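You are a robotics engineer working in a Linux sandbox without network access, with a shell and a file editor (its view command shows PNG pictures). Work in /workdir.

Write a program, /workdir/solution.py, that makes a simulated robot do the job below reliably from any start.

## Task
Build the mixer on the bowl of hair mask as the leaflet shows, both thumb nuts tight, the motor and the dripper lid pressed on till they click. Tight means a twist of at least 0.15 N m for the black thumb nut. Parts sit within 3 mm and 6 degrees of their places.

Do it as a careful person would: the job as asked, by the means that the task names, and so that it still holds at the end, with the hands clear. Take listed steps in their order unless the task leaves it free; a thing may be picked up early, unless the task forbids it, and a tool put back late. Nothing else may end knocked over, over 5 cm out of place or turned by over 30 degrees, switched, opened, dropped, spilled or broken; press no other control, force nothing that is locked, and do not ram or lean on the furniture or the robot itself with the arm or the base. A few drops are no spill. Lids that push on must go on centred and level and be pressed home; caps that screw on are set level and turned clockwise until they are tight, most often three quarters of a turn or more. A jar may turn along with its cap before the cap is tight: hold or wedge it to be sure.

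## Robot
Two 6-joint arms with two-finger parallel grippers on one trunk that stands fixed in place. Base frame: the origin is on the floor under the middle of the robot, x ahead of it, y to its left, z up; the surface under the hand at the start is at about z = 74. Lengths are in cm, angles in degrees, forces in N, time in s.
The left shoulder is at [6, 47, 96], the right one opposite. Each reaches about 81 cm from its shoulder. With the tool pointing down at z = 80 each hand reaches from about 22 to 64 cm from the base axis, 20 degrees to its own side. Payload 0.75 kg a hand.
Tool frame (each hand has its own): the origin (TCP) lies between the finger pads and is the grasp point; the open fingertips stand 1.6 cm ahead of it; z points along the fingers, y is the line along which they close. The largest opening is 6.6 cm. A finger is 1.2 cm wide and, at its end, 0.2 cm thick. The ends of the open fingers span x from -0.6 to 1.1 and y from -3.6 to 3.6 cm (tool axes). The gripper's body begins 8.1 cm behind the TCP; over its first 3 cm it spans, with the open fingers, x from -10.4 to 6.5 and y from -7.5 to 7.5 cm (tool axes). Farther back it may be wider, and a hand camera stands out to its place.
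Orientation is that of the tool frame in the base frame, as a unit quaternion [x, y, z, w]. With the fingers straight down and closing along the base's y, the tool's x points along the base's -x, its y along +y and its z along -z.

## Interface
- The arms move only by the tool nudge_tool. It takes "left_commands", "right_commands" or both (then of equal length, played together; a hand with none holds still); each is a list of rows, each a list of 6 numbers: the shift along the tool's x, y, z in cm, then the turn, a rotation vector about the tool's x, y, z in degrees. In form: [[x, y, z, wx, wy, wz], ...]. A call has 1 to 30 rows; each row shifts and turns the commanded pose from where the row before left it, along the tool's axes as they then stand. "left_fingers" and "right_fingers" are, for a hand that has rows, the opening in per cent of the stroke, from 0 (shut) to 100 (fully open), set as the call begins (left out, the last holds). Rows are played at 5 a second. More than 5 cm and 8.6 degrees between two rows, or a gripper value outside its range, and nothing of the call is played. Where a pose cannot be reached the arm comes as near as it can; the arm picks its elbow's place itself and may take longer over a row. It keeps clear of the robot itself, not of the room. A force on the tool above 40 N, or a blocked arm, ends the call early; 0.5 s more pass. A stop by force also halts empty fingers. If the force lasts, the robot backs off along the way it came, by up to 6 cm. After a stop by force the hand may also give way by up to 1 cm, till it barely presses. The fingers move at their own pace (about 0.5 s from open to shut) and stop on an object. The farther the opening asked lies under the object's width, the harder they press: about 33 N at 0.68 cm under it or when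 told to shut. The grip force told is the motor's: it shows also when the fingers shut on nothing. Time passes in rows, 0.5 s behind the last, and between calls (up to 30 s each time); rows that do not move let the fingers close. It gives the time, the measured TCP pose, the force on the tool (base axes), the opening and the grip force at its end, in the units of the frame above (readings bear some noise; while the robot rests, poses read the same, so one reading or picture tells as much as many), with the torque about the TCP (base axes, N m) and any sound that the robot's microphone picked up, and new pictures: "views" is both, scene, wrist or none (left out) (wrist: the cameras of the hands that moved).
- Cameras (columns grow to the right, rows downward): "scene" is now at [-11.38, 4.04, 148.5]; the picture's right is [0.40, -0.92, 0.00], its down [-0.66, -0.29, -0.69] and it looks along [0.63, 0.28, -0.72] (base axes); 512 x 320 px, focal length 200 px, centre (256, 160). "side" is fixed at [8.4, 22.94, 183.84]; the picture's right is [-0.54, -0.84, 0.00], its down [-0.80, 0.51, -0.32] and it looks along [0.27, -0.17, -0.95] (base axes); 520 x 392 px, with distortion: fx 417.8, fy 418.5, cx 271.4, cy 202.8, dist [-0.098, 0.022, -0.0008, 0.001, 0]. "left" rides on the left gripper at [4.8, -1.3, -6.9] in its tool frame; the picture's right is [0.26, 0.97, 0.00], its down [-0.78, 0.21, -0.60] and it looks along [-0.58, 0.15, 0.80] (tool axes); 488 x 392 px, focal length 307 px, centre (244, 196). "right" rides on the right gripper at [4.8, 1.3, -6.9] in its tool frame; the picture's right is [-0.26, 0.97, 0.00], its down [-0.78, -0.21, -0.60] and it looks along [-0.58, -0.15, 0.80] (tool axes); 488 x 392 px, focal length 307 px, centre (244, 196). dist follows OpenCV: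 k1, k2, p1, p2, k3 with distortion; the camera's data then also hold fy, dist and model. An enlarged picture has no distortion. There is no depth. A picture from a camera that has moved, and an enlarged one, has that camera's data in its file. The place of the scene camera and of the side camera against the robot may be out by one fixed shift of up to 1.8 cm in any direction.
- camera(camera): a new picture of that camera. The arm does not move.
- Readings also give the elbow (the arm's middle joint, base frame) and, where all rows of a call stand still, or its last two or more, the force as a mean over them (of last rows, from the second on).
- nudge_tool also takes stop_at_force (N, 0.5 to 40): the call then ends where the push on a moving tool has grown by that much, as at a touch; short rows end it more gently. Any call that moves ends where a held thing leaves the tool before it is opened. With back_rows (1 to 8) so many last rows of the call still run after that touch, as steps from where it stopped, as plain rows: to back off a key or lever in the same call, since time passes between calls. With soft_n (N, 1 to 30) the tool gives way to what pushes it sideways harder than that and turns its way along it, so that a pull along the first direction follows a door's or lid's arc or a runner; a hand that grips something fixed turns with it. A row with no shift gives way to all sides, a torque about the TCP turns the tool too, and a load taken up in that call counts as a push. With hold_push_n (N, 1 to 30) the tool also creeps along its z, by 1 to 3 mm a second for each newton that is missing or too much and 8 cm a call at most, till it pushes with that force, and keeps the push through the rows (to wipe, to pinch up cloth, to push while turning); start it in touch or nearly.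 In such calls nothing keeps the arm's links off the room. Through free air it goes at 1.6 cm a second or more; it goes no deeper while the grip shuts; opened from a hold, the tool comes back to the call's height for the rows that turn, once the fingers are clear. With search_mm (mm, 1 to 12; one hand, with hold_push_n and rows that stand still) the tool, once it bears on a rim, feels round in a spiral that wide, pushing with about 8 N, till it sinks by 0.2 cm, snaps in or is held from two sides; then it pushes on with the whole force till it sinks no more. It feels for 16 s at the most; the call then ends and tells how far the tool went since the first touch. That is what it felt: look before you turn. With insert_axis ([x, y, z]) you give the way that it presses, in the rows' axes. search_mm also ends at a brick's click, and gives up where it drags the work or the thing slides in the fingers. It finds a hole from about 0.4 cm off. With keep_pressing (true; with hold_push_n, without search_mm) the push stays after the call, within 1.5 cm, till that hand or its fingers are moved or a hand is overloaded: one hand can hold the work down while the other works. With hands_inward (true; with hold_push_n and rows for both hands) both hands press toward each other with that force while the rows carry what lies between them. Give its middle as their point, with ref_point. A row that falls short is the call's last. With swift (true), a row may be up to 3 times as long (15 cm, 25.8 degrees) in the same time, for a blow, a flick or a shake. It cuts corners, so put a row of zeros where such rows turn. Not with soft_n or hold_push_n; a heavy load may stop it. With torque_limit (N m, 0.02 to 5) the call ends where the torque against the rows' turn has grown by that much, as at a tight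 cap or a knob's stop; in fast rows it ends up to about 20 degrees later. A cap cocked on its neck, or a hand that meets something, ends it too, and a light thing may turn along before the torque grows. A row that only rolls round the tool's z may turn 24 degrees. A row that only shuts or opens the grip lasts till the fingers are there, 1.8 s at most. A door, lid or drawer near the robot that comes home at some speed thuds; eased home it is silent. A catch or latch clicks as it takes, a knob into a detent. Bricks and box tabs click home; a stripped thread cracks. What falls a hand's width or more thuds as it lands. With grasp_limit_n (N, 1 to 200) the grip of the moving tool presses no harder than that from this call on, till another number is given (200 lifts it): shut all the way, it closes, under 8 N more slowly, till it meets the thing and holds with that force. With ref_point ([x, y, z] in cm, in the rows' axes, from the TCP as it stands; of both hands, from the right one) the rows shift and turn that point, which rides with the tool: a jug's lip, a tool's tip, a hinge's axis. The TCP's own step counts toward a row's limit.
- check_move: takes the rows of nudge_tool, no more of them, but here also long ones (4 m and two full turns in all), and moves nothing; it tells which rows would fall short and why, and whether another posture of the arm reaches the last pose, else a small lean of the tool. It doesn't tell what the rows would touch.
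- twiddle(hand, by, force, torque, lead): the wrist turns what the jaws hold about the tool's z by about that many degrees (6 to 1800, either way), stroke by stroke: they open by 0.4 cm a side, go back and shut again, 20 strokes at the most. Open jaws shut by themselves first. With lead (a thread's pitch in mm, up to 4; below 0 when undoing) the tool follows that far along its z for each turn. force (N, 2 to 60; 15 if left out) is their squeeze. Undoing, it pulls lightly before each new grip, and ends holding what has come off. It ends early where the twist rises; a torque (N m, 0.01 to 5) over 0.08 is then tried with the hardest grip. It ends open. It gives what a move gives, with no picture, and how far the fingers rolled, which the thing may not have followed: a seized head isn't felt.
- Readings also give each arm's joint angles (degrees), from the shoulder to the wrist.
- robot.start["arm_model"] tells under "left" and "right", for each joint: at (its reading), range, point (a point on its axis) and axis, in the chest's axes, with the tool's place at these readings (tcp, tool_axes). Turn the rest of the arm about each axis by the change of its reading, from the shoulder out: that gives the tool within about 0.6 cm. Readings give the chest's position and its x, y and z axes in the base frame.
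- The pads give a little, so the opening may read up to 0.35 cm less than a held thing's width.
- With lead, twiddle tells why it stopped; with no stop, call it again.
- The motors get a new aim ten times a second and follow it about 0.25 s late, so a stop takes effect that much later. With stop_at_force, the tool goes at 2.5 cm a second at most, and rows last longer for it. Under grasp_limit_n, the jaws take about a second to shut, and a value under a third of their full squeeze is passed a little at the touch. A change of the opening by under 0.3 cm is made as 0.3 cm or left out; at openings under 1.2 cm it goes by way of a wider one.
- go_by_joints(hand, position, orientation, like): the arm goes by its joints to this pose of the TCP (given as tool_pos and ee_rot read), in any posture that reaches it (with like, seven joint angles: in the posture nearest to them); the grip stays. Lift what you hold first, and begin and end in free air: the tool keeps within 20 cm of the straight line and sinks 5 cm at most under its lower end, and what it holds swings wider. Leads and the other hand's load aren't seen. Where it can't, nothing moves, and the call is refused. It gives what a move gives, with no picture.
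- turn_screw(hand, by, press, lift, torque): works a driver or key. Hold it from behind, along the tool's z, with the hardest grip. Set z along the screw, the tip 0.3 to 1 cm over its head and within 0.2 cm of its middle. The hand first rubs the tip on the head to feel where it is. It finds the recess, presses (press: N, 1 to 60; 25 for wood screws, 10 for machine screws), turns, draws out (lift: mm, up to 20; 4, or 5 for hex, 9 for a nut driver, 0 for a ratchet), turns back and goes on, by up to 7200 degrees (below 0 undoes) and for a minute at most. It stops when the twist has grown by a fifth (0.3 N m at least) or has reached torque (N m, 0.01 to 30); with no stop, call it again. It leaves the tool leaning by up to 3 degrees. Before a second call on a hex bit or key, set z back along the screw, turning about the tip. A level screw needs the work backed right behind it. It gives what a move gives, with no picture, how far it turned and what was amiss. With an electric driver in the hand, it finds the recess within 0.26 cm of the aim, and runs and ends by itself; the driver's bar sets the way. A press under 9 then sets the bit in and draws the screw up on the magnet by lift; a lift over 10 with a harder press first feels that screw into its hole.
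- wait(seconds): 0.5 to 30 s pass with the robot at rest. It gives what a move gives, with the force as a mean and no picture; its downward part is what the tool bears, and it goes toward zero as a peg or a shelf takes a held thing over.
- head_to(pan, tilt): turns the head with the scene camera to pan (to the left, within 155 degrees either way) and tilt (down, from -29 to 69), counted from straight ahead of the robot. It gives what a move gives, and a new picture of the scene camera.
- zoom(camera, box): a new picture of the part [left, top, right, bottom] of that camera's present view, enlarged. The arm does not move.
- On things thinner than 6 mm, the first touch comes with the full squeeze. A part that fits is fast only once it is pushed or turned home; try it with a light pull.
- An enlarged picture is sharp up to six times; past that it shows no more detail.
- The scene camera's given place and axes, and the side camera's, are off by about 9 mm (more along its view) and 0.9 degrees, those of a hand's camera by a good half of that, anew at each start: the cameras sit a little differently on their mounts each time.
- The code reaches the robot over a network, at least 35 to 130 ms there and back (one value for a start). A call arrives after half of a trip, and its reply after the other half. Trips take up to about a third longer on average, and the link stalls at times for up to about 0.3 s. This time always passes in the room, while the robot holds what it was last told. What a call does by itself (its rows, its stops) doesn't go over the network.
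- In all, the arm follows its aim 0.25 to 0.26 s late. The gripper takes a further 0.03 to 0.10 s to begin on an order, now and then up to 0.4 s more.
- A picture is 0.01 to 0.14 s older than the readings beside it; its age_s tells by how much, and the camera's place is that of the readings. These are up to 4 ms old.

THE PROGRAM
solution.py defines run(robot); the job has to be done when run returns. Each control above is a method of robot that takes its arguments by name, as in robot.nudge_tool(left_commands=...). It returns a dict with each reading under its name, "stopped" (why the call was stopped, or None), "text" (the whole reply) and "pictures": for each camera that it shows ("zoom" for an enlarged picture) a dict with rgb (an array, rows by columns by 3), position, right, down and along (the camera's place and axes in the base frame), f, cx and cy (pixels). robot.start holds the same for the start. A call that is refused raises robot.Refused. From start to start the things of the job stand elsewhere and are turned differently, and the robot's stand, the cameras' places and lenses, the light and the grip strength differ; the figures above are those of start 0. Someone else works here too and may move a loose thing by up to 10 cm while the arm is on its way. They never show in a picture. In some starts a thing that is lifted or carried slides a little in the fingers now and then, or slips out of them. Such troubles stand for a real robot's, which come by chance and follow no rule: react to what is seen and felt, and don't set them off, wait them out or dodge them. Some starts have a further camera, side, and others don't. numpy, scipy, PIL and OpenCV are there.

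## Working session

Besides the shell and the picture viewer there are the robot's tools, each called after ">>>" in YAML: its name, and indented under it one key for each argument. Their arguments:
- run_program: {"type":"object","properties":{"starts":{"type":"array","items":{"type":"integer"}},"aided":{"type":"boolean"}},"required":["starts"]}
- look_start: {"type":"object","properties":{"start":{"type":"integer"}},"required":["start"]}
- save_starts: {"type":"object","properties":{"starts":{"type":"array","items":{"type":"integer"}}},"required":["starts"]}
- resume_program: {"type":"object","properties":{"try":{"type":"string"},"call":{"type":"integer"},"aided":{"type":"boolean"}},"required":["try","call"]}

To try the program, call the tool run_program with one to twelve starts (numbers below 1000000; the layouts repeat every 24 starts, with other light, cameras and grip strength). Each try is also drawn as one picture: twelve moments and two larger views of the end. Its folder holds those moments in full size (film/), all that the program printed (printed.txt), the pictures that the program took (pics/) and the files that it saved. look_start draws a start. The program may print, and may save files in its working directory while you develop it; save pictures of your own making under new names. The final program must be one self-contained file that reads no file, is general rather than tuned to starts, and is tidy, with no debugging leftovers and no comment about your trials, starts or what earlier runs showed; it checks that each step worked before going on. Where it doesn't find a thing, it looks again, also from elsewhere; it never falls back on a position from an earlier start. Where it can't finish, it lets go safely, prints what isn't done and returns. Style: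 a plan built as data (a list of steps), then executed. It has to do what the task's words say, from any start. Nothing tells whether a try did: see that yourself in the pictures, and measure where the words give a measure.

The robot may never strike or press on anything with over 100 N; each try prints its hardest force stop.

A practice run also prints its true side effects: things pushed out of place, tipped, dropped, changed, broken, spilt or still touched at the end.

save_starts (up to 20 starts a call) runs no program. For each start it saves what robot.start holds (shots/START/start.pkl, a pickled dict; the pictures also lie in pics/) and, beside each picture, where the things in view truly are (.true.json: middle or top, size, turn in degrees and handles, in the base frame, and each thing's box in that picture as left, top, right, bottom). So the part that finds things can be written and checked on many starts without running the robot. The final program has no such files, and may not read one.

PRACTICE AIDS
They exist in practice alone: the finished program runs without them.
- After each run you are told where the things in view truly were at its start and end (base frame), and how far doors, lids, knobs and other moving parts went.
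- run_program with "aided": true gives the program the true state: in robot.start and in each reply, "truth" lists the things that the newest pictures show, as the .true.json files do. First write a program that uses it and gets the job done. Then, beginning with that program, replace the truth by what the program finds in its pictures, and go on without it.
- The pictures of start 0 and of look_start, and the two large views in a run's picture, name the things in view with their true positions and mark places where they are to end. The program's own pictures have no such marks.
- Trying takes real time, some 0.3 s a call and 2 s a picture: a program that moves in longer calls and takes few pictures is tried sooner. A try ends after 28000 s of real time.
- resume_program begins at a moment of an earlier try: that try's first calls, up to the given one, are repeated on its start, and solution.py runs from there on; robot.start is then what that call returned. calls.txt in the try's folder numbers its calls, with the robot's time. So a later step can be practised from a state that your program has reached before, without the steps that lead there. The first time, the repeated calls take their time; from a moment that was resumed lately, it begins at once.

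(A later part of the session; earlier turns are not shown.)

```bash
cd /workdir; cat > /tmp/a.py <<'E'
import json,glob,pickle
d=pickle.load(open('shots/0/start.pkl','rb'))
for k,v in d.items():
    if k!='pictures': print(k,':',v)
print({k:list(v.keys()) for k,v in d['pictures'].items()})
for s in range(20):
    T={}
    for f in glob.glob(f'shots/{s}/pics/*.true.json'):
        for t in json.load(open(f))['things']:
            T[(t['name'],tuple(t['centre']))]=t
    print('---',s, 'side' if glob.glob(f'shots/{s}/pics/*side.png') else '')
    for k in sorted(T):
        t=T[k]; print('  ',t['name'],t['centre'],t['size'],t['yaw'],t['tilt'],t['foot_top_z'],{a:b for a,b in t.items() if a not in('name','centre','size','yaw','tilt','foot_top_z','box')} or '')
E
python3 /tmp/a.py
```

```text
stopped : None
text : time_s: 0.0
left_tool_pos: [32.89, 12.86, 104.47]
left_ee_rot: [0.001, 1.0, 0.006, -0.005]
left_force: [0.3, 0.8, -0.6]
left_ft_torque: [-0.01, 0.0, -0.01]
left_finger_gap: 6.59
left_grip_force: 0.0
left_joint angles: [51.8, 15.6, 0.0, 72.2, 0.1, 93.1, 51.5]
left_elbow: [14.5, 36.19, 123.31]
right_tool_pos: [34.48, -23.5, 105.35]
right_ee_rot: [-0.001, 1.0, -0.004, -0.006]
right_force: [-0.7, 0.1, -0.3]
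right_ft_torque: [-0.06, 0.0, 0.0]
right_finger_gap: 6.59
right_grip_force: 0.1
right_joint angles: [39.5, 2.4, 0.0, 88.4, 0.2, 90.0, 39.3]
right_elbow: [11.61, -42.4, 125.69]
chest position: [0.01, -0.01, 95.99]
chest axes: [[1.0, 0.0004, 0.0], [-0.0004, 1.0, 0.0], [0.0, 0.0, 1.0]]
head pan, tilt: [23.5, 46.3]
time_s : 0.0
left_tool_pos : [32.89, 12.86, 104.47]
left_ee_rot : [0.001, 1.0, 0.006, -0.005]
left_force : [0.3, 0.8, -0.6]
left_ft_torque : [-0.01, 0.0, -0.01]
left_finger_gap : 6.59
left_grip_force : 0.0
left_joint angles : [51.8, 15.6, 0.0, 72.2, 0.1, 93.1, 51.5]
left_elbow : [14.5, 36.19, 123.31]
right_tool_pos : [34.48, -23.5, 105.35]
right_ee_rot : [-0.001, 1.0, -0.004, -0.006]
right_force : [-0.7, 0.1, -0.3]
right_ft_torque : [-0.06, 0.0, 0.0]
right_finger_gap : 6.59
right_grip_force : 0.1
right_joint angles : [39.5, 2.4, 0.0, 88.4, 0.2, 90.0, 39.3]
right_elbow : [11.61, -42.4, 125.69]
chest position : [0.01, -0.01, 95.99]
chest axes : [[1.0, 0.0004, 0.0], [-0.0004, 1.0, 0.0], [0.0, 0.0, 1.0]]
head pan, tilt : [23.5, 46.3]
arm_model : {'left': {'at': [51.76, 15.58, 0.0, 72.21, 0.07, 93.13, 51.55], 'range': [[-175.0, 175.0], [-104.0, 70.0], [0.0, 0.0], [2.0, 178.0], [-175.0, 175.0], [-105.0, 126.0], [-175.0, 175.0]], 'point': [[6.0, 47.0, -4.8], [6.0, 47.0, 0.0], [6.0, 47.0, 0.0], [14.54, 36.16, 27.3], [26.91, 20.47, 28.07], [33.09, 12.62, 28.46], [32.98, 12.74, 17.98]], 'axis': [[0.0, 0.0, -1.0], [0.7855, 0.6189, 0.0], [0.0, 0.0, 0.0], [0.7855, 0.6189, 0.0], [-0.6184, 0.7849, -0.0386], [0.7855, 0.6189, -0.0012], [0.0108, -0.0118, 0.9999]], 'slides': [False, False, False, False, False, False, False], 'tcp': [32.88, 12.85, 8.48], 'tool_axes': [[-0.9999, 0.003, 0.0101], [0.0031, 0.9999, 0.0117], [-0.01, 0.0117, -0.9999]]}, 'right': {'at': [39.45, 2.36, 0.0, 88.43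, 0.17, 90.0, 39.31], 'range': [[-175.0, 175.0], [-104.0, 70.0], [0.0, 0.0], [2.0, 178.0], [-175.0, 175.0], [-105.0, 126.0], [-175.0, 175.0]], 'point': [[6.0, -47.0, -4.81], [6.0, -47.0, 0.0], [6.0, -47.0, 0.0], [11.55, -42.44, 29.73], [26.99, -29.73, 29.46], [34.71, -23.37, 29.32], [34.58, -23.44, 18.84]], 'axis': [[0.0, 0.0, 1.0], [-0.6354, 0.7722, 0.0], [0.0, 0.0, 0.0], [-0.6354, 0.7722, 0.0], [0.7721, 0.6354, -0.0137], [-0.6354, 0.7722, 0.0029], [-0.0124, -0.0065, -0.9999]], 'slides': [False, False, False, False, False, False, False], 'tcp': [34.47, -23.5, 9.35], 'tool_axes': [[-0.9999, -0.0016, 0.0116], [-0.0017, 1.0, -0.0065], [-0.0116, -0.0065, -0.9999]]}}
{'scene': ['position', 'right', 'down', 'along', 'f', 'cx', 'cy', 'age_s', 'rgb'], 'right': ['position', 'right', 'down', 'along', 'f', 'cx', 'cy', 'age_s', 'rgb'], 'left': ['position', 'right', 'down', 'along', 'f', 'cx', 'cy', 'age_s', 'rgb'], 'side': ['position', 'right', 'down', 'along', 'f', 'cx', 'cy', 'fy', 'dist', 'model', 'age_s', 'rgb']}
--- 0 side
   black thumb nut [37.0, -1.3, 75.8] [2.2, 2.2, 2.0] -4.0 0 [74.8, 76.8] 
   black thumb nut [55.7, -14.8, 75.8] [2.2, 2.2, 2.0] -109.0 0 [74.8, 76.8] 
   blue gear [37.4, -6.7, 76.1] [3.1, 3.1, 2.6] 91.0 0 [74.8, 77.4] 
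   bowl lid [50.5, 39.7, 77.5] [16.0, 16.0, 5.4] 78.0 0 [74.8, 80.2] 
   cordless motor [47.2, -23.2, 77.0] [4.4, 4.4, 9.8] 74.0 90 [74.8, 79.2] 
   dripper lid [60.6, -12.1, 75.5] [4.0, 4.0, 1.5] -97.0 0 [74.8, 76.3] 
   gear cover [45.4, -6.2, 77.2] [13.2, 9.4, 4.8] -92.0 0 [74.8, 79.6] 
   grey bush [41.6, 59.8, 75.5] [2.2, 2.1, 1.4] -95.0 0 [74.8, 76.2] 
   mixer bowl [46.6, 19.0, 78.4] [15.6, 15.6, 8.8] -99.0 0 [74.0, 82.8] 
   oil dripper [57.8, 2.2, 77.1] [3.8, 3.8, 6.2] 139.0 0 [74.0, 80.2] 
   orange gear [33.9, -25.6, 75.4] [4.3, 4.3, 1.6] 122.0 17 [73.8, 77.0] 
   orange gear [57.9, -23.8, 75.6] [4.3, 4.3, 1.6] 105.0 0 [74.8, 76.4] 
   parts board [46.5, -11.7, 77.3] [27.0, 31.0, 6.6] -92.0 0 [74.0, 80.6] 
   red drip pin [57.3, -18.1, 78.7] [1.5, 1.5, 7.2] -92.0 0 [75.1, 82.2] 
   wire beater [34.2, 56.9, 80.0] [4.2, 4.2, 10.4] -25.0 0 [74.8, 85.2] 
   wire beater [35.0, 37.4, 80.0] [4.2, 4.2, 10.4] -135.0 0 [74.8, 85.2] 
--- 1 side
   black thumb nut [33.6, -2.8, 75.8] [2.2, 2.2, 2.0] -91.0 0 [74.8, 76.8] 
   black thumb nut [52.4, -10.4, 75.8] [2.2, 2.2, 2.0] 88.0 0 [74.8, 76.8] 
   blue gear [33.4, -21.6, 75.9] [3.1, 3.1, 2.6] -110.0 31 [73.8, 78.0] 
   bowl lid [53.0, 58.0, 77.5] [16.0, 16.0, 5.4] -75.0 0 [74.8, 80.2] 
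   cordless motor [49.0, -17.4, 77.0] [4.4, 4.4, 9.8] 48.0 90 [74.8, 79.2] 
   dripper lid [58.0, -8.0, 75.5] [4.0, 4.0, 1.5] -99.0 0 [74.8, 76.3] 
   gear cover [42.1, -2.2, 77.2] [13.2, 9.4, 4.8] -95.0 0 [74.8, 79.6] 
   grey bush [33.6, 61.8, 75.5] [2.2, 2.1, 1.4] -146.0 0 [74.8, 76.2] 
   grey bush [36.1, 56.3, 75.5] [2.2, 2.1, 1.4] -72.0 0 [74.8, 76.2] 
   mixer bowl [38.7, 21.0, 78.4] [15.6, 15.6, 8.8] -114.0 0 [74.0, 82.8] 
   oil dripper [55.8, 3.6, 77.9] [3.8, 3.8, 6.2] 78.0 0 [74.8, 81.0] 
   orange gear [30.8, -13.1, 75.6] [4.3, 4.3, 1.6] 146.0 0 [74.8, 76.4] 
   orange gear [31.1, 3.2, 75.6] [4.3, 4.3, 1.6] 30.0 0 [74.8, 76.4] 
   red drip pin [54.9, -15.3, 78.7] [1.5, 1.5, 7.2] -95.0 0 [75.1, 82.2] 
   wire beater [30.0, 72.0, 79.2] [4.2, 4.2, 10.4] -123.0 0 [74.0, 84.4] 
   wire beater [38.8, 62.5, 80.0] [4.2, 4.2, 10.4] 5.0 0 [74.8, 85.2] 
--- 2 side
   black thumb nut [32.3, -24.7, 75.8] [2.2, 2.2, 2.0] -4.0 0 [74.8, 76.8] 
   black thumb nut [42.9, -30.9, 75.0] [2.2, 2.2, 2.0] 135.0 0 [74.0, 76.0] 
   blue gear [39.4, -5.7, 76.1] [3.1, 3.1, 2.6] 30.0 0 [74.8, 77.4] 
   bowl lid [47.2, 34.5, 77.5] [16.0, 16.0, 5.4] 2.0 0 [74.8, 80.2] 
   cordless motor [50.0, -28.1, 77.0] [4.4, 4.4, 9.8] 142.0 90 [74.8, 79.2] 
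   dripper lid [39.4, -21.5, 75.5] [4.0, 4.0, 1.5] 140.0 0 [74.8, 76.3] 
   gear cover [48.0, -5.5, 77.2] [13.2, 9.4, 4.8] -93.0 0 [74.8, 79.6] 
   grey bush [45.3, 55.4, 75.5] [2.2, 2.1, 1.4] 71.0 0 [74.8, 76.2] 
   grey bush [55.8, 47.2, 75.5] [2.2, 2.1, 1.4] -53.0 0 [74.8, 76.2] 
   mixer bowl [42.6, 12.9, 78.4] [15.6, 15.6, 8.8] -102.0 0 [74.0, 82.8] 
   oil dripper [58.2, -26.7, 77.9] [3.8, 3.8, 6.2] -79.0 0 [74.8, 81.0] 
   orange gear [37.5, -11.4, 75.6] [4.3, 4.3, 1.6] -7.0 0 [74.8, 76.4] 
   orange gear [46.7, -20.3, 75.6] [4.3, 4.3, 1.6] -141.0 0 [74.8, 76.4] 
   red drip pin [56.7, -21.5, 78.7] [1.5, 1.5, 7.2] -92.0 0 [75.1, 82.2] 
   wire beater [31.7, 32.9, 80.0] [4.2, 4.2, 10.4] 174.0 0 [74.8, 85.2] 
   wire beater [35.7, 56.0, 80.0] [4.2, 4.2, 10.4] -148.0 0 [74.8, 85.2] 
--- 3 side
   black thumb nut [40.4, -20.3, 75.8] [2.2, 2.2, 2.0] -110.0 0 [74.8, 76.8] 
   black thumb nut [57.4, -35.8, 75.0] [2.2, 2.2, 2.0] -136.0 4 [73.9, 76.1] 
   blue gear [62.6, -33.1, 76.1] [3.1, 3.1, 2.6] 33.0 0 [74.8, 77.4] 
   bowl lid [61.5, 39.5, 77.5] [16.0, 16.0, 5.4] 180.0 0 [74.8, 80.2] 
   cordless motor [49.7, -33.7, 77.0] [4.4, 4.4, 9.8] -72.0 90 [74.3, 79.7] 
   dripper lid [60.4, -22.0, 75.5] [4.0, 4.0, 1.5] -134.0 0 [74.8, 76.3] 
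   gear cover [48.2, -16.0, 77.2] [13.2, 9.4, 4.8] -90.0 0 [74.8, 79.6] 
   grey bush [44.6, 29.1, 75.5] [2.2, 2.1, 1.4] 139.0 0 [74.8, 76.2] 
   grey bush [54.7, 26.3, 75.5] [2.2, 2.1, 1.4] 33.0 0 [74.8, 76.2] 
   mixer bowl [55.6, 5.3, 78.4] [15.6, 15.6, 8.8] 150.0 0 [74.0, 82.8] 
   oil dripper [60.5, -12.5, 78.1] [3.8, 3.8, 6.2] -90.0 0 [75.0, 81.2] 
   orange gear [37.3, -6.9, 75.3] [4.3, 4.3, 1.6] 24.0 15 [73.8, 76.8] 
   orange gear [40.3, -33.6, 75.6] [4.3, 4.3, 1.6] -179.0 0 [74.8, 76.4] 
   red drip pin [60.5, -27.5, 78.7] [1.5, 1.5, 7.2] -90.0 0 [75.1, 82.2] 
   wire beater [36.4, 16.0, 75.5] [4.2, 4.2, 10.4] 170.0 89 [72.5, 78.5] 
   wire beater [48.1, 49.1, 80.0] [4.2, 4.2, 10.4] -60.0 0 [74.8, 85.2] 
--- 4 side
   black thumb nut [56.3, -10.8, 75.8] [2.2, 2.2, 2.0] -2.0 0 [74.8, 76.8] 
   black thumb nut [65.6, -25.3, 75.8] [2.2, 2.2, 2.0] 44.0 0 [74.8, 76.8] 
   blue gear [42.9, -25.6, 76.1] [3.1, 3.1, 2.6] 81.0 0 [74.8, 77.4] 
   bowl lid [54.0, 38.5, 77.5] [16.0, 16.0, 5.4] -90.0 0 [74.8, 80.2] 
   cordless motor [50.5, -23.4, 77.0] [4.4, 4.4, 9.8] -2.0 90 [74.8, 79.2] 
   dripper lid [61.4, -11.5, 75.5] [4.0, 4.0, 1.5] -86.0 0 [74.8, 76.3] 
   gear cover [48.9, -8.3, 77.2] [13.2, 9.4, 4.8] -86.0 0 [74.8, 79.6] 
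   grey bush [31.6, 56.0, 75.0] [2.2, 2.1, 1.4] 80.0 90 [73.6, 76.5] 
   grey bush [42.2, 54.2, 75.5] [2.2, 2.1, 1.4] 108.0 0 [74.8, 76.2] 
   mixer bowl [49.3, 14.9, 78.4] [15.6, 15.6, 8.8] 76.0 0 [74.0, 82.8] 
   oil dripper [60.9, -31.8, 75.9] [3.8, 3.8, 6.2] -177.0 90 [73.4, 78.4] 
   orange gear [36.3, -7.0, 75.6] [4.3, 4.3, 1.6] -120.0 0 [74.8, 76.4] 
   orange gear [39.9, -16.2, 75.6] [4.3, 4.3, 1.6] -39.0 0 [74.8, 76.4] 
   red drip pin [61.9, -19.0, 78.7] [1.5, 1.5, 7.2] -86.0 0 [75.1, 82.2] 
   wire beater [39.2, 46.9, 80.0] [4.2, 4.2, 10.4] -99.0 0 [74.8, 85.2] 
   wire beater [48.6, 54.0, 80.0] [4.2, 4.2, 10.4] 137.0 0 [74.8, 85.2] 
--- 5 side
   black thumb nut [36.3, -16.8, 75.8] [2.2, 2.2, 2.0] -137.0 0 [74.8, 76.8] 
   black thumb nut [48.4, -10.7, 75.8] [2.2, 2.2, 2.0] -86.0 0 [74.8, 76.8] 
   blue gear [29.4, -21.0, 75.8] [3.1, 3.1, 2.6] -93.0 23 [74.0, 77.6] 
   bowl lid [50.5, 45.6, 77.5] [16.0, 16.0, 5.4] 165.0 0 [74.8, 80.2] 
   cordless motor [44.8, -19.0, 77.0] [4.4, 4.4, 9.8] 116.0 90 [74.4, 79.6] 
   dripper lid [59.9, -19.4, 75.5] [4.0, 4.0, 1.5] 11.0 0 [74.8, 76.3] 
   gear cover [43.2, -1.0, 77.2] [13.2, 9.4, 4.8] -90.0 0 [74.8, 79.6] 
   grey bush [27.1, 54.0, 75.0] [2.2, 2.1, 1.4] -79.0 90 [73.6, 76.5] 
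   grey bush [35.3, 66.8, 74.7] [2.2, 2.1, 1.4] -119.0 0 [74.0, 75.4] 
   mixer bowl [42.7, 22.6, 78.4] [15.6, 15.6, 8.8] 66.0 0 [74.0, 82.8] 
   oil dripper [56.6, -1.2, 77.9] [3.8, 3.8, 6.2] 39.0 0 [74.8, 81.0] 
   orange gear [33.0, 3.0, 75.6] [4.3, 4.3, 1.6] -90.0 0 [74.8, 76.4] 
   orange gear [33.9, -5.8, 75.6] [4.3, 4.3, 1.6] -128.0 0 [74.8, 76.4] 
   red drip pin [55.5, -12.5, 78.7] [1.5, 1.5, 7.2] -90.0 0 [75.1, 82.2] 
   wire beater [34.7, 38.1, 80.0] [4.2, 4.2, 10.4] -55.0 0 [74.8, 85.2] 
   wire beater [37.0, 50.2, 80.0] [4.2, 4.2, 10.4] -94.0 0 [74.8, 85.2] 
--- 6 side
   black thumb nut [29.7, -5.9, 75.8] [2.2, 2.2, 2.0] 5.0 0 [74.8, 76.8] 
   black thumb nut [33.7, -3.7, 75.8] [2.2, 2.2, 2.0] 53.0 0 [74.8, 76.8] 
   blue gear [54.0, -19.2, 76.1] [3.1, 3.1, 2.6] -131.0 0 [74.8, 77.4] 
   bowl lid [49.0, 48.6, 77.5] [16.0, 16.0, 5.4] -90.0 0 [74.8, 80.2] 
   cordless motor [46.3, -6.6, 77.0] [4.4, 4.4, 9.8] -23.0 90 [74.8, 79.2] 
   dripper lid [39.0, -21.0, 75.2] [4.0, 4.0, 1.5] 141.0 22 [73.5, 77.0] 
   gear cover [43.1, 4.9, 77.2] [13.2, 9.4, 4.8] 88.0 0 [74.8, 79.6] 
   grey bush [30.1, 52.2, 75.5] [2.2, 2.1, 1.4] -51.0 0 [74.8, 76.2] 
   grey bush [50.2, 59.6, 75.5] [2.2, 2.1, 1.4] -45.0 0 [74.8, 76.2] 
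   mixer bowl [42.4, 24.7, 78.4] [15.6, 15.6, 8.8] 56.0 0 [74.0, 82.8] 
   oil dripper [61.8, -0.4, 75.7] [3.8, 3.8, 6.2] -40.0 68 [72.1, 79.4] 
   orange gear [33.7, 7.4, 75.5] [4.3, 4.3, 1.6] 76.0 21 [73.8, 77.2] 
   orange gear [33.8, -12.9, 75.6] [4.3, 4.3, 1.6] 3.0 0 [74.8, 76.4] 
   red drip pin [55.5, -12.5, 78.7] [1.5, 1.5, 7.2] -90.0 0 [75.1, 82.2] 
   wire beater [31.8, 73.8, 75.5] [4.2, 4.2, 10.4] 176.0 89 [72.5, 78.5] 
   wire beater [34.3, 71.9, 75.6] [4.2, 4.2, 10.4] -166.0 89 [72.6, 78.7] 
--- 7 side
   black thumb nut [51.6, -4.5, 75.8] [2.2, 2.2, 2.0] 134.0 0 [74.8, 76.8] 
   black thumb nut [60.8, -6.2, 75.0] [2.2, 2.2, 2.0] -19.0 4 [73.9, 76.1] 
   blue gear [46.2, -25.9, 75.8] [3.1, 3.1, 2.6] -122.0 24 [73.8, 77.8] 
   bowl lid [51.8, 41.5, 77.5] [16.0, 16.0, 5.4] 84.0 0 [74.8, 80.2] 
   cordless motor [58.1, -26.6, 76.7] [4.4, 4.4, 9.8] -20.0 98 [73.7, 79.7] 
   dripper lid [30.7, 3.0, 75.2] [4.0, 4.0, 1.5] 92.0 21 [73.8, 76.7] 
   gear cover [43.2, -6.0, 77.2] [13.2, 9.4, 4.8] -90.0 0 [74.8, 79.6] 
   grey bush [30.7, 61.3, 74.8] [2.2, 2.1, 1.4] 106.0 13 [73.8, 75.8] 
   grey bush [38.7, 35.9, 75.5] [2.2, 2.1, 1.4] 96.0 0 [74.8, 76.2] 
   mixer bowl [49.4, 17.8, 78.4] [15.6, 15.6, 8.8] 67.0 0 [74.0, 82.8] 
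   oil dripper [53.2, 1.6, 77.9] [3.8, 3.8, 6.2] -1.0 0 [74.8, 81.0] 
   orange gear [28.4, -26.2, 75.3] [4.3, 4.3, 1.6] 168.0 14 [73.9, 76.7] 
   orange gear [30.9, -7.8, 75.6] [4.3, 4.3, 1.6] -85.0 0 [74.8, 76.4] 
   red drip pin [55.5, -17.5, 78.7] [1.5, 1.5, 7.2] -90.0 0 [75.1, 82.2] 
   wire beater [29.9, 45.0, 80.0] [4.2, 4.2, 10.4] 109.0 0 [74.8, 85.2] 
   wire beater [39.7, 58.6, 80.0] [4.2, 4.2, 10.4] 14.0 0 [74.8, 85.2] 
--- 8 side
   black thumb nut [38.1, -25.2, 75.0] [2.2, 2.2, 2.0] -170.0 180 [74.0, 76.0] 
   black thumb nut [69.1, -10.3, 75.0] [2.2, 2.2, 2.0] 104.0 180 [74.0, 76.0] 
   blue gear [34.2, -15.5, 76.1] [3.1, 3.1, 2.6] 156.0 0 [74.8, 77.4] 
   bowl lid [58.7, 65.5, 77.5] [16.0, 16.0, 5.4] -118.0 0 [74.8, 80.2] 
   cordless motor [47.5, -10.7, 77.0] [4.4, 4.4, 9.8] 71.0 90 [73.9, 80.0] 
   dripper lid [57.9, -18.3, 75.5] [4.0, 4.0, 1.5] -53.0 0 [74.8, 76.3] 
   gear cover [48.2, -1.0, 77.2] [13.2, 9.4, 4.8] -90.0 0 [74.8, 79.6] 
   grey bush [39.0, 59.8, 75.5] [2.2, 2.1, 1.4] 163.0 0 [74.8, 76.2] 
   grey bush [43.7, 57.8, 75.5] [2.2, 2.1, 1.4] -114.0 0 [74.8, 76.2] 
   mixer bowl [56.7, 18.2, 78.4] [15.6, 15.6, 8.8] 8.0 0 [74.0, 82.8] 
   oil dripper [58.2, -7.3, 77.9] [3.8, 3.8, 6.2] -97.0 0 [74.8, 81.0] 
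   orange gear [35.8, -0.9, 75.6] [4.3, 4.3, 1.6] -44.0 0 [74.8, 76.4] 
   orange gear [38.4, 7.9, 75.4] [4.3, 4.3, 1.6] 175.0 16 [73.9, 76.8] 
   red drip pin [60.5, -12.5, 78.7] [1.5, 1.5, 7.2] -90.0 0 [75.1, 82.2] 
   wire beater [33.0, 62.7, 79.2] [4.2, 4.2, 10.4] 38.0 0 [74.0, 84.4] 
   wire beater [60.8, 47.3, 80.0] [4.2, 4.2, 10.4] 90.0 0 [74.8, 85.2] 
--- 9 side
   black thumb nut [57.0, -22.2, 75.8] [2.2, 2.2, 2.0] -10.0 0 [74.8, 76.8] 
   black thumb nut [63.6, -14.2, 75.0] [2.2, 2.2, 2.0] 59.0 180 [74.0, 76.0] 
   blue gear [32.8, -25.2, 76.1] [3.1, 3.1, 2.6] -160.0 0 [74.8, 77.4] 
   bowl lid [52.3, 37.3, 77.5] [16.0, 16.0, 5.4] 172.0 0 [74.8, 80.2] 
   cordless motor [29.3, -19.1, 77.0] [4.4, 4.4, 9.8] 63.0 90 [74.8, 79.2] 
   dripper lid [48.2, -24.0, 75.5] [4.0, 4.0, 1.5] -61.0 0 [74.8, 76.3] 
   gear cover [41.9, -6.7, 77.2] [13.2, 9.4, 4.8] -89.0 0 [74.8, 79.6] 
   grey bush [29.2, 46.9, 75.5] [2.2, 2.1, 1.4] 131.0 0 [74.8, 76.2] 
   grey bush [45.2, 58.7, 75.5] [2.2, 2.1, 1.4] 143.0 0 [74.8, 76.2] 
   mixer bowl [53.5, 12.5, 78.4] [15.6, 15.6, 8.8] -173.0 0 [74.0, 82.8] 
   oil dripper [46.6, -17.9, 77.9] [3.8, 3.8, 6.2] -2.0 0 [74.8, 81.0] 
   orange gear [30.0, 1.7, 75.4] [4.3, 4.3, 1.6] -164.0 18 [73.9, 77.0] 
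   orange gear [32.1, -4.7, 75.6] [4.3, 4.3, 1.6] 10.0 0 [74.8, 76.4] 
   red drip pin [54.5, -17.9, 78.7] [1.5, 1.5, 7.2] -89.0 0 [75.1, 82.2] 
   wire beater [31.4, 38.9, 80.0] [4.2, 4.2, 10.4] 172.0 0 [74.8, 85.2] 
   wire beater [38.2, 54.4, 80.0] [4.2, 4.2, 10.4] 143.0 0 [74.8, 85.2] 
--- 10 side
   black thumb nut [57.2, -13.4, 75.8] [2.2, 2.2, 2.0] 124.0 0 [74.8, 76.8] 
   black thumb nut [65.6, -23.6, 75.0] [2.2, 2.2, 2.0] -27.0 0 [74.0, 76.0] 
   blue gear [39.5, -23.7, 76.1] [3.1, 3.1, 2.6] 140.0 0 [74.8, 77.4] 
   bowl lid [51.6, 40.7, 77.5] [16.0, 16.0, 5.4] 75.0 0 [74.8, 80.2] 
   cordless motor [51.1, -22.8, 77.0] [4.4, 4.4, 9.8] 108.0 90 [74.8, 79.2] 
   dripper lid [50.4, -16.0, 75.5] [4.0, 4.0, 1.5] -76.0 0 [74.8, 76.3] 
   gear cover [47.4, -5.6, 77.2] [13.2, 9.4, 4.8] -90.0 0 [74.8, 79.6] 
   grey bush [36.0, 59.0, 75.5] [2.2, 2.1, 1.4] -33.0 0 [74.8, 76.2] 
   grey bush [42.9, 61.9, 74.8] [2.2, 2.1, 1.4] 11.0 12 [73.9, 75.8] 
   mixer bowl [49.0, 19.0, 78.4] [15.6, 15.6, 8.8] -17.0 0 [74.0, 82.8] 
   oil dripper [63.0, -3.0, 77.9] [3.8, 3.8, 6.2] -91.0 0 [74.8, 81.0] 
   orange gear [34.1, -13.1, 75.6] [4.3, 4.3, 1.6] 57.0 0 [74.8, 76.4] 
   orange gear [36.0, 0.5, 75.6] [4.3, 4.3, 1.6] 160.0 0 [74.8, 76.4] 
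   red drip pin [59.8, -17.1, 78.7] [1.5, 1.5, 7.2] -90.0 0 [75.1, 82.2] 
   wire beater [35.9, 49.8, 80.0] [4.2, 4.2, 10.4] -143.0 0 [74.8, 85.2] 
   wire beater [52.1, 57.7, 80.0] [4.2, 4.2, 10.4] -16.0 0 [74.8, 85.2] 
--- 11 side
   black thumb nut [55.9, -39.5, 75.0] [2.2, 2.2, 2.0] 106.0 180 [74.0, 76.0] 
   black thumb nut [65.2, -8.9, 75.0] [2.2, 2.2, 2.0] 63.0 180 [74.0, 76.0] 
   blue gear [30.0, -29.2, 76.1] [3.1, 3.1, 2.6] 103.0 0 [74.8, 77.4] 
   bowl lid [52.7, 31.3, 77.5] [16.0, 16.0, 5.4] 177.0 0 [74.8, 80.2] 
   cordless motor [48.8, -35.8, 76.8] [4.4, 4.4, 9.8] -24.0 82 [73.7, 79.9] 
   dripper lid [58.9, -22.8, 75.5] [4.0, 4.0, 1.5] -165.0 0 [74.8, 76.3] 
   gear cover [43.2, -15.5, 77.2] [13.2, 9.4, 4.8] -92.0 0 [74.8, 79.6] 
   grey bush [38.9, 51.8, 75.5] [2.2, 2.1, 1.4] 23.0 0 [74.8, 76.2] 
   grey bush [45.5, 48.3, 75.5] [2.2, 2.1, 1.4] -126.0 0 [74.8, 76.2] 
   mixer bowl [38.8, 7.2, 78.4] [15.6, 15.6, 8.8] 87.0 0 [74.0, 82.8] 
   oil dripper [51.8, -12.3, 77.9] [3.8, 3.8, 6.2] -152.0 0 [74.8, 81.0] 
   orange gear [29.3, -10.8, 75.6] [4.3, 4.3, 1.6] 150.0 0 [74.8, 76.4] 
   orange gear [34.6, -20.0, 75.6] [4.3, 4.3, 1.6] 169.0 0 [74.8, 76.4] 
   red drip pin [54.9, -27.5, 78.7] [1.5, 1.5, 7.2] -92.0 0 [75.1, 82.2] 
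   wire beater [32.7, 33.3, 80.0] [4.2, 4.2, 10.4] 138.0 0 [74.8, 85.2] 
   wire beater [37.5, 45.1, 80.0] [4.2, 4.2, 10.4] 47.0 0 [74.8, 85.2] 
--- 12 side
   black thumb nut [63.2, -7.6, 75.8] [2.2, 2.2, 2.0] -58.0 0 [74.8, 76.8] 
   black thumb nut [69.6, -29.0, 75.0] [2.2, 2.2, 2.0] 103.0 180 [74.0, 76.0] 
   blue gear [37.7, -27.7, 76.1] [3.1, 3.1, 2.6] -120.0 0 [74.8, 77.4] 
   bowl lid [55.7, 50.1, 77.5] [16.0, 16.0, 5.4] -51.0 0 [74.8, 80.2] 
   cordless motor [37.5, -20.8, 77.0] [4.4, 4.4, 9.8] 110.0 90 [74.8, 79.2] 
   dripper lid [50.9, -23.5, 75.5] [4.0, 4.0, 1.5] -125.0 0 [74.8, 76.3] 
   gear cover [51.6, -1.8, 77.0] [13.2, 9.4, 4.8] -48.0 7 [73.7, 80.4] 
   grey bush [38.2, 57.5, 75.0] [2.2, 2.1, 1.4] 177.0 90 [73.7, 76.4] 
   grey bush [51.8, 35.0, 75.5] [2.2, 2.1, 1.4] 132.0 0 [74.8, 76.2] 
   mixer bowl [52.4, 17.6, 78.4] [15.6, 15.6, 8.8] 1.0 0 [74.0, 82.8] 
   oil dripper [69.4, -15.3, 75.7] [3.8, 3.8, 6.2] 69.0 68 [72.1, 79.4] 
   orange gear [35.0, -7.9, 75.6] [4.3, 4.3, 1.6] -68.0 0 [74.8, 76.4] 
   orange gear [53.2, -31.2, 75.4] [4.3, 4.3, 1.6] 65.0 16 [73.8, 76.9] 
   red drip pin [59.9, -23.0, 78.7] [1.5, 1.5, 7.2] -92.0 0 [75.1, 82.2] 
   wire beater [40.2, 30.0, 80.0] [4.2, 4.2, 10.4] 26.0 0 [74.8, 85.2] 
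   wire beater [40.3, 47.2, 80.0] [4.2, 4.2, 10.4] -169.0 0 [74.8, 85.2] 
--- 13 side
   black thumb nut [34.8, -25.8, 75.0] [2.2, 2.2, 2.0] -130.0 4 [73.9, 76.1] 
   black thumb nut [58.0, 6.3, 75.0] [2.2, 2.2, 2.0] 101.0 180 [74.0, 76.0] 
   blue gear [49.6, -26.1, 75.8] [3.1, 3.1, 2.6] 60.0 21 [73.8, 77.7] 
   bowl lid [47.8, 53.3, 77.5] [16.0, 16.0, 5.4] 172.0 0 [74.8, 80.2] 
   cordless motor [40.9, -17.7, 77.0] [4.4, 4.4, 9.8] -121.0 90 [74.7, 79.3] 
   dripper lid [56.6, -6.1, 75.5] [4.0, 4.0, 1.5] 48.0 0 [74.8, 76.3] 
   gear cover [45.0, -1.2, 77.2] [13.2, 9.4, 4.8] -79.0 0 [74.8, 79.6] 
   grey bush [28.3, 45.4, 75.5] [2.2, 2.1, 1.4] -158.0 0 [74.8, 76.2] 
   grey bush [28.4, 59.0, 75.5] [2.2, 2.1, 1.4] -106.0 0 [74.8, 76.2] 
   mixer bowl [48.6, 20.9, 78.4] [15.6, 15.6, 8.8] -28.0 0 [74.0, 82.8] 
   oil dripper [53.2, -27.8, 75.7] [3.8, 3.8, 6.2] -11.0 68 [72.1, 79.4] 
   orange gear [31.3, -2.2, 75.6] [4.3, 4.3, 1.6] -42.0 0 [74.8, 76.4] 
   orange gear [31.5, -11.2, 75.6] [4.3, 4.3, 1.6] -133.0 0 [74.8, 76.4] 
   red drip pin [55.5, -17.5, 78.7] [1.5, 1.5, 7.2] -90.0 0 [75.1, 82.2] 
   wire beater [30.7, 39.2, 80.0] [4.2, 4.2, 10.4] 11.0 0 [74.8, 85.2] 
   wire beater [45.0, 35.6, 80.0] [4.2, 4.2, 10.4] 89.0 0 [74.8, 85.2] 
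--- 14 side
   black thumb nut [45.5, -30.1, 75.0] [2.2, 2.2, 2.0] -69.0 180 [74.0, 76.0] 
   black thumb nut [48.2, -20.8, 75.8] [2.2, 2.2, 2.0] 10.0 0 [74.8, 76.8] 
   blue gear [28.3, -16.7, 75.9] [3.1, 3.1, 2.6] 164.0 29 [73.8, 77.9] 
   bowl lid [51.5, 55.8, 77.5] [16.0, 16.0, 5.4] -78.0 0 [74.8, 80.2] 
   cordless motor [54.0, -24.7, 77.0] [4.4, 4.4, 9.8] -156.0 90 [74.8, 79.2] 
   dripper lid [59.6, -7.5, 75.5] [4.0, 4.0, 1.5] 116.0 0 [74.8, 76.3] 
   gear cover [44.6, -6.5, 77.2] [13.2, 9.4, 4.8] -2.0 0 [74.8, 79.6] 
   grey bush [38.0, 61.3, 75.5] [2.2, 2.1, 1.4] -149.0 0 [74.8, 76.2] 
   grey bush [40.1, 48.3, 75.5] [2.2, 2.1, 1.4] -179.0 0 [74.8, 76.2] 
   mixer bowl [42.9, 15.8, 78.4] [15.6, 15.6, 8.8] -176.0 0 [74.0, 82.8] 
   oil dripper [57.2, 6.5, 75.8] [3.8, 3.8, 6.2] -144.0 67 [72.2, 79.4] 
   orange gear [33.0, -10.0, 75.6] [4.3, 4.3, 1.6] -90.0 0 [74.8, 76.4] 
   orange gear [35.7, -22.6, 75.6] [4.3, 4.3, 1.6] 59.0 0 [74.8, 76.4] 
   red drip pin [55.5, -17.5, 78.7] [1.5, 1.5, 7.2] -90.0 0 [75.1, 82.2] 
   wire beater [29.9, 42.3, 80.0] [4.2, 4.2, 10.4] -96.0 0 [74.8, 85.2] 
   wire beater [44.6, 42.2, 80.0] [4.2, 4.2, 10.4] -157.0 0 [74.8, 85.2] 
--- 15 side
   black thumb nut [49.0, -15.8, 75.8] [2.2, 2.2, 2.0] -90.0 0 [74.8, 76.8] 
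   black thumb nut [56.5, -15.0, 75.8] [2.2, 2.2, 2.0] -84.0 0 [74.8, 76.8] 
   blue gear [37.7, -5.4, 76.1] [3.1, 3.1, 2.6] 42.0 0 [74.8, 77.4] 
   bowl lid [52.7, 46.9, 77.5] [16.0, 16.0, 5.4] -85.0 0 [74.8, 80.2] 
   cordless motor [58.0, -23.6, 77.0] [4.4, 4.4, 9.8] 179.0 90 [74.8, 79.2] 
   dripper lid [34.0, -23.1, 75.3] [4.0, 4.0, 1.5] -140.0 26 [73.4, 77.2] 
   gear cover [49.1, 0.6, 77.2] [13.2, 9.4, 4.8] 100.0 0 [74.8, 79.6] 
   grey bush [41.5, 61.0, 75.5] [2.2, 2.1, 1.4] 127.0 0 [74.8, 76.2] 
   grey bush [49.6, 59.3, 75.5] [2.2, 2.1, 1.4] 109.0 0 [74.8, 76.2] 
   mixer bowl [52.9, 23.9, 78.4] [15.6, 15.6, 8.8] 163.0 0 [74.0, 82.8] 
   oil dripper [58.6, -8.4, 77.9] [3.8, 3.8, 6.2] 160.0 0 [74.8, 81.0] 
   orange gear [35.8, 0.5, 75.6] [4.3, 4.3, 1.6] 176.0 0 [74.8, 76.4] 
   orange gear [41.7, -24.1, 75.6] [4.3, 4.3, 1.6] 14.0 0 [74.8, 76.4] 
   red drip pin [61.2, -17.5, 78.7] [1.5, 1.5, 7.2] -90.0 0 [75.1, 82.2] 
   wire beater [34.4, 41.8, 80.0] [4.2, 4.2, 10.4] -112.0 0 [74.8, 85.2] 
   wire beater [35.6, 56.7, 80.0] [4.2, 4.2, 10.4] -36.0 0 [74.8, 85.2] 
--- 16 side
   black thumb nut [50.3, -12.5, 75.8] [2.2, 2.2, 2.0] -136.0 0 [74.8, 76.8] 
   black thumb nut [64.5, -7.1, 75.0] [2.2, 2.2, 2.0] 137.0 180 [74.0, 76.0] 
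   blue gear [30.4, -19.5, 76.1] [3.1, 3.1, 2.6] -70.0 0 [74.8, 77.4] 
   bowl lid [49.4, 47.2, 77.5] [16.0, 16.0, 5.4] 146.0 0 [74.8, 80.2] 
   cordless motor [49.2, -18.0, 77.0] [4.4, 4.4, 9.8] 171.0 90 [74.8, 79.2] 
   dripper lid [53.7, -2.1, 75.5] [4.0, 4.0, 1.5] -135.0 0 [74.8, 76.3] 
   gear cover [38.5, -6.0, 77.2] [13.2, 9.4, 4.8] -7.0 0 [74.8, 79.6] 
   grey bush [31.5, 66.3, 75.5] [2.2, 2.1, 1.4] -167.0 0 [74.8, 76.2] 
   grey bush [31.6, 55.2, 75.5] [2.2, 2.1, 1.4] -151.0 0 [74.8, 76.2] 
   mixer bowl [43.4, 21.4, 78.4] [15.6, 15.6, 8.8] -119.0 0 [74.0, 82.8] 
   oil dripper [59.9, 7.9, 77.1] [3.8, 3.8, 6.2] -101.0 0 [74.0, 80.2] 
   orange gear [36.9, -17.7, 75.6] [4.3, 4.3, 1.6] 18.0 0 [74.8, 76.4] 
   orange gear [46.3, 4.2, 75.6] [4.3, 4.3, 1.6] -105.0 0 [74.8, 76.4] 
   red drip pin [55.5, -12.5, 78.7] [1.5, 1.5, 7.2] -90.0 0 [75.1, 82.2] 
   wire beater [32.6, 47.6, 80.0] [4.2, 4.2, 10.4] -29.0 0 [74.8, 85.2] 
   wire beater [42.5, 66.6, 80.0] [4.2, 4.2, 10.4] 162.0 0 [74.8, 85.2] 
--- 17 side
   black thumb nut [47.3, -28.7, 75.0] [2.2, 2.2, 2.0] -11.0 180 [74.0, 76.0] 
   black thumb nut [60.8, -25.2, 75.0] [2.2, 2.2, 2.0] -89.0 0 [74.0, 76.0] 
   blue gear [59.5, -8.1, 75.8] [3.1, 3.1, 2.6] -115.0 26 [73.7, 77.9] 
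   bowl lid [51.6, 44.3, 77.5] [16.0, 16.0, 5.4] 102.0 0 [74.8, 80.2] 
   cordless motor [30.9, -0.2, 77.0] [4.4, 4.4, 9.8] -145.0 90 [74.8, 79.2] 
   dripper lid [33.1, -24.0, 75.5] [4.0, 4.0, 1.5] -141.0 0 [74.8, 76.3] 
   gear cover [41.8, -5.1, 77.2] [13.2, 9.4, 4.8] -88.0 0 [74.8, 79.6] 
   grey bush [28.5, 58.0, 75.0] [2.2, 2.1, 1.4] 86.0 90 [73.7, 76.4] 
   grey bush [30.9, 49.2, 75.5] [2.2, 2.1, 1.4] -66.0 0 [74.8, 76.2] 
   mixer bowl [39.9, 20.2, 78.4] [15.6, 15.6, 8.8] -129.0 0 [74.0, 82.8] 
   oil dripper [57.1, 1.8, 77.9] [3.8, 3.8, 6.2] 40.0 0 [74.8, 81.0] 
   orange gear [28.6, -8.6, 75.6] [4.3, 4.3, 1.6] -33.0 0 [74.8, 76.4] 
   orange gear [51.4, -7.6, 75.6] [4.3, 4.3, 1.6] -16.0 0 [74.8, 76.4] 
   red drip pin [54.4, -16.3, 78.7] [1.5, 1.5, 7.2] -88.0 0 [75.1, 82.2] 
   wire beater [36.9, 53.5, 80.0] [4.2, 4.2, 10.4] -21.0 0 [74.8, 85.2] 
   wire beater [43.1, 61.9, 80.0] [4.2, 4.2, 10.4] 40.0 0 [74.8, 85.2] 
--- 18 side
   black thumb nut [25.0, -22.0, 75.0] [2.2, 2.2, 2.0] -108.0 180 [74.0, 76.0] 
   black thumb nut [58.8, -10.5, 75.8] [2.2, 2.2, 2.0] 179.0 0 [74.8, 76.8] 
   blue gear [35.5, -16.7, 76.1] [3.1, 3.1, 2.6] -117.0 0 [74.8, 77.4] 
   bowl lid [52.8, 55.9, 77.5] [16.0, 16.0, 5.4] 66.0 0 [74.8, 80.2] 
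   cordless motor [57.5, -26.3, 76.8] [4.4, 4.4, 9.8] -27.0 99 [73.6, 80.0] 
   dripper lid [49.0, -13.5, 75.5] [4.0, 4.0, 1.5] -136.0 0 [74.8, 76.3] 
   gear cover [44.9, -3.1, 77.2] [13.2, 9.4, 4.8] 3.0 0 [74.8, 79.6] 
   grey bush [27.3, 58.5, 75.0] [2.2, 2.1, 1.4] -91.0 90 [74.0, 76.1] 
   grey bush [28.5, 52.9, 74.9] [2.2, 2.1, 1.4] -131.0 49 [73.3, 76.5] 
   mixer bowl [50.0, 20.2, 78.4] [15.6, 15.6, 8.8] 59.0 0 [74.0, 82.8] 
   oil dripper [57.7, 0.8, 77.9] [3.8, 3.8, 6.2] 21.0 0 [74.8, 81.0] 
   orange gear [30.0, -9.9, 75.6] [4.3, 4.3, 1.6] -107.0 0 [74.8, 76.4] 
   orange gear [30.2, 0.9, 75.6] [4.3, 4.3, 1.6] -65.0 0 [74.8, 76.4] 
   red drip pin [55.5, -17.5, 78.7] [1.5, 1.5, 7.2] -90.0 0 [75.1, 82.2] 
   wire beater [36.9, 51.6, 80.0] [4.2, 4.2, 10.4] -50.0 0 [74.8, 85.2] 
   wire beater [38.8, 39.6, 80.0] [4.2, 4.2, 10.4] -84.0 0 [74.8, 85.2] 
--- 19 side
   black thumb nut [36.6, -14.5, 75.8] [2.2, 2.2, 2.0] 3.0 0 [74.8, 76.8] 
   black thumb nut [40.4, -30.4, 75.0] [2.2, 2.2, 2.0] -66.0 180 [74.0, 76.0] 
   blue gear [35.4, -22.4, 76.1] [3.1, 3.1, 2.6] -15.0 0 [74.8, 77.4] 
   bowl lid [57.7, 49.5, 77.5] [16.0, 16.0, 5.4] 85.0 0 [74.8, 80.2] 
   cordless motor [55.1, -17.5, 77.0] [4.4, 4.4, 9.8] 83.0 90 [74.8, 79.2] 
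   dripper lid [70.1, -25.1, 74.7] [4.0, 4.0, 1.5] -4.0 0 [74.0, 75.5] 
   gear cover [49.0, -6.1, 77.2] [13.2, 9.4, 4.8] 166.0 0 [74.8, 79.6] 
   grey bush [34.4, 52.5, 75.5] [2.2, 2.1, 1.4] 12.0 0 [74.8, 76.2] 
   grey bush [42.8, 62.9, 75.0] [2.2, 2.1, 1.4] 19.0 90 [74.0, 76.1] 
   mixer bowl [46.4, 17.8, 78.4] [15.6, 15.6, 8.8] 130.0 0 [74.0, 82.8] 
   oil dripper [59.2, -24.0, 77.9] [3.8, 3.8, 6.2] -83.0 0 [74.8, 81.0] 
   orange gear [36.8, -2.1, 75.6] [4.3, 4.3, 1.6] 127.0 0 [74.8, 76.4] 
   orange gear [66.1, -17.7, 75.3] [4.3, 4.3, 1.6] 111.0 15 [73.8, 76.8] 
   red drip pin [60.5, -17.5, 78.7] [1.5, 1.5, 7.2] -90.0 0 [75.1, 82.2] 
   wire beater [37.4, 38.1, 80.0] [4.2, 4.2, 10.4] 114.0 0 [74.8, 85.2] 
   wire beater [55.5, 35.7, 80.0] [4.2, 4.2, 10.4] -100.0 0 [74.8, 85.2] 
```

>>> look_start:
  start: 1

```text
time_s: 0.0
left_tool_pos: [30.58, 17.78, 106.45]
left_ee_rot: [0.001, 1.0, 0.006, -0.004]
left_force: [-0.1, -0.3, -0.9]
left_ft_torque: [0.0, -0.01, 0.01]
left_finger_gap: 6.61
left_grip_force: 0.1
left_joint angles: [50.0, 4.9, 0.0, 83.1, 0.0, 92.9, 49.8]
left_elbow: [11.51, 40.49, 125.4]
right_tool_pos: [33.6, -10.65, 97.36]
right_ee_rot: [-0.002, 1.0, -0.008, -0.004]
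right_force: [0.3, -0.4, 0.3]
right_ft_torque: [0.04, -0.01, 0.02]
right_finger_gap: 6.61
right_grip_force: 0.0
right_joint angles: [52.9, 21.0, 0.0, 77.7, -0.1, 82.3, 52.6]
right_elbow: [15.88, -34.01, 121.9]
chest position: [-0.0, 0.02, 95.99]
chest axes: [[1.0, 0.0, 0.0], [0.0, 1.0, 0.0], [0.0, 0.0, 1.0]]
head pan, tilt: [14.0, 46.5]
pictures: runs/002_start1/pics/000_scene.png, runs/002_start1/pics/000_right.png, runs/002_start1/pics/000_left.png, runs/002_start1/pics/000_side.png
```

```bash
cd /workdir; cat > solution.py <<'E'
import numpy as np
from PIL import Image
def run(robot):
    def z(cam,box,name):
        r=robot.zoom(camera=cam,box=box)
        p=r['pictures']['zoom']
        print(name,p['rgb'].shape,{k:v for k,v in p.items() if k!='rgb'})
        Image.fromarray(p['rgb']).save(name+'.png')
        return r
    r=z('side',[40,20,260,185],'z_leaf')
    print(r['text'])
    z('side',[50,70,150,145],'z_leaf1')
    z('side',[120,30,220,105],'z_leaf2')
    z('side',[80,115,180,190],'z_leaf3')
    z('side',[150,75,250,150],'z_leaf4')
    z('side',[40,195,220,360],'z_lb')
    z('side',[225,90,385,220],'z_rb')
    z('left',[80,240,240,392],'z_l1')
    z('left',[200,240,360,392],'z_l2')
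    z('left',[190,100,350,240],'z_l3')
    z('scene',[255,80,355,140],'z_s1')
    z('scene',[180,130,300,205],'z_s2')
    z('scene',[295,150,400,255],'z_s3')
E
```

```text
(no output)
```

>>> run_program:
  starts: [0]
  aided: true

```text
start 0: the program ran to its end; ended at 2 s after 13 calls; force stops 0; side effects: none; picture: runs/003_start0/film.png
truly, at the start (base frame, cm): mixer bowl middle [46.6, 19.0, 78.4], turned -99.0 degrees; wire beater middle [34.2, 56.9, 80.0], turned -25.0 degrees; orange gear middle [33.9, -25.6, 75.4], turned 122.0 degrees; wire beater middle [35.0, 37.4, 80.0], turned -135.0 degrees; grey bush middle [41.6, 59.8, 75.5], turned -95.0 degrees; orange gear middle [57.9, -23.8, 75.6], turned 105.0 degrees; bowl lid middle [50.5, 39.7, 77.5], turned 78.0 degrees; blue gear middle [37.4, -6.7, 76.1], turned 91.0 degrees; gear cover middle [45.4, -6.2, 77.2], turned -92.0 degrees; oil dripper middle [57.8, 2.2, 77.1], turned 139.0 degrees; red drip pin middle [57.3, -18.1, 78.7], turned -92.0 degrees; black thumb nut middle [55.7, -14.8, 75.8], turned -109.0 degrees; black thumb nut middle [37.0, -1.3, 75.8], turned -4.0 degrees; cordless motor middle [47.2, -23.2, 77.0], turned 74.0 degrees; dripper lid middle [60.6, -12.1, 75.5], turned -97.0 degrees; parts board middle [46.5, -11.7, 77.3], turned -92.0 degrees
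truly, at the end (base frame, cm): mixer bowl middle [46.6, 19.0, 78.4], turned -99.0 degrees; wire beater middle [34.2, 56.9, 80.0], turned -25.0 degrees; orange gear middle [33.9, -25.6, 75.4], turned 122.0 degrees; wire beater middle [35.0, 37.4, 80.0], turned -135.0 degrees; grey bush middle [41.6, 59.8, 75.5], turned -95.0 degrees; orange gear middle [57.9, -23.8, 75.6], turned 105.0 degrees; bowl lid middle [50.5, 39.7, 77.5], turned 78.0 degrees; blue gear middle [37.4, -6.7, 76.1], turned 91.0 degrees; gear cover middle [45.4, -6.2, 77.2], turned -92.0 degrees; oil dripper middle [57.8, 2.2, 77.1], turned 139.0 degrees; red drip pin middle [57.3, -18.1, 78.7], turned -92.0 degrees; black thumb nut middle [55.7, -14.8, 75.8], turned -109.0 degrees; black thumb nut middle [37.0, -1.3, 75.8], turned -4.0 degrees; cordless motor middle [47.2, -23.2, 77.0], turned 74.0 degrees; dripper lid middle [60.6, -12.1, 75.5], turned -97.0 degrees; parts board middle [46.5, -11.7, 77.3], turned -92.0 degrees
ion': array([  8.4 ,  22.94, 183.84]), 'right': array([-0.5357, -0.8444,  0.    ]), 'down': array([-0.8001,  0.5076, -0.3195]), 'along': array([ 0.2698, -0.1712, -0.9476]), 'f': 2077.8, 'cx': 977.0, 'cy': 451.0, 'age_s': 0.088}
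z_leaf4 (392, 520, 3) {'position': array([  8.4 ,  22.94, 183.84]), 'right': array([-0.5357, -0.8444,  0.    ]), 'down': array([-0.8001,  0.5076, -0.3195]), 'along': array([ 0.2698, -0.1712, -0.9476]), 'f': 2125.1, 'cx': 629.0, 'cy': 660.1, 'age_s': 0.095}
z_lb (392, 520, 3) {'position': array([  8.4 ,  22.94, 183.84]), 'right': array([-0.5357, -0.8444,  0.    ]), 'down': array([-0.8001,  0.5076, -0.3195]), 'along': array([ 0.2698, -0.1712, -0.9476]), 'f': 949.2, 'cx': 593.7, 'cy': 17.8, 'age_s': 0.079}
z_rb (392, 520, 3) {'position': array([  8.4 ,  22.94, 183.84]), 'right': array([-0.5357, -0.8444,  0.    ]), 'down': array([-0.8001,  0.5076, -0.3195]), 'along': array([ 0.2698, -0.1712, -0.9476]), 'f': 1245.4, 'cx': 158.2, 'cy': 339.9, 'age_s': 0.083}
z_l1 (392, 488, 3) {'position': array([ 28.24,  11.49, 111.45]), 'right': array([-0.2534,  0.9673,  0.0142]), 'down': array([0.7805, 0.1958, 0.5938]), 'along': array([ 0.5715,  0.1615, -0.8045]), 'f': 790.7, 'cx': 460.6, 'cy': -113.5, 'age_s': 0.094}
z_l2 (392, 488, 3) {'position': array([ 28.24,  11.49, 111.45]), 'right': array([-0.2534,  0.9673,  0.0142]), 'down': array([0.7805, 0.1958, 0.5938]), 'along': array([ 0.5715,  0.1615, -0.8045]), 'f': 790.7, 'cx': 151.2, 'cy': -113.5, 'age_s': 0.088}
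z_l3 (392, 488, 3) {'position': array([ 28.24,  11.49, 111.45]), 'right': array([-0.2534,  0.9673,  0.0142]), 'down': array([0.7805, 0.1958, 0.5938]), 'along': array([ 0.5715,  0.1615, -0.8045]), 'f': 858.5, 'cx': 171.2, 'cy': 268.8, 'age_s': 0.106}
z_s1 (320, 512, 3) {'position': array([-11.38,   4.05, 148.5 ]), 'right': array([ 0.3982, -0.9173,  0.    ]), 'down': array([-0.6628, -0.2877, -0.6913]), 'along': array([ 0.6341,  0.2753, -0.7226]), 'f': 1024.6, 'cx': 5.1, 'cy': 416.0, 'age_s': 0.096}
z_s2 (320, 512, 3) {'position': array([-11.38,   4.05, 148.5 ]), 'right': array([ 0.3982, -0.9173,  0.    ]), 'down': array([-0.6628, -0.2877, -0.6913]), 'along': array([ 0.6341,  0.2753, -0.7226]), 'f': 853.8, 'cx': 324.3, 'cy': 128.0, 'age_s': 0.093}
z_s3 (320, 512, 3) {'position': array([-11.38,   4.05, 148.5 ]), 'right': array([ 0.3982, -0.9173,  0.    ]), 'down': array([-0.6628, -0.2877, -0.6913]), 'along': array([ 0.6341,  0.2753, -0.7226]), 'f': 609.9, 'cx': -22.9, 'cy': 30.5, 'age_s': 0.101}
```

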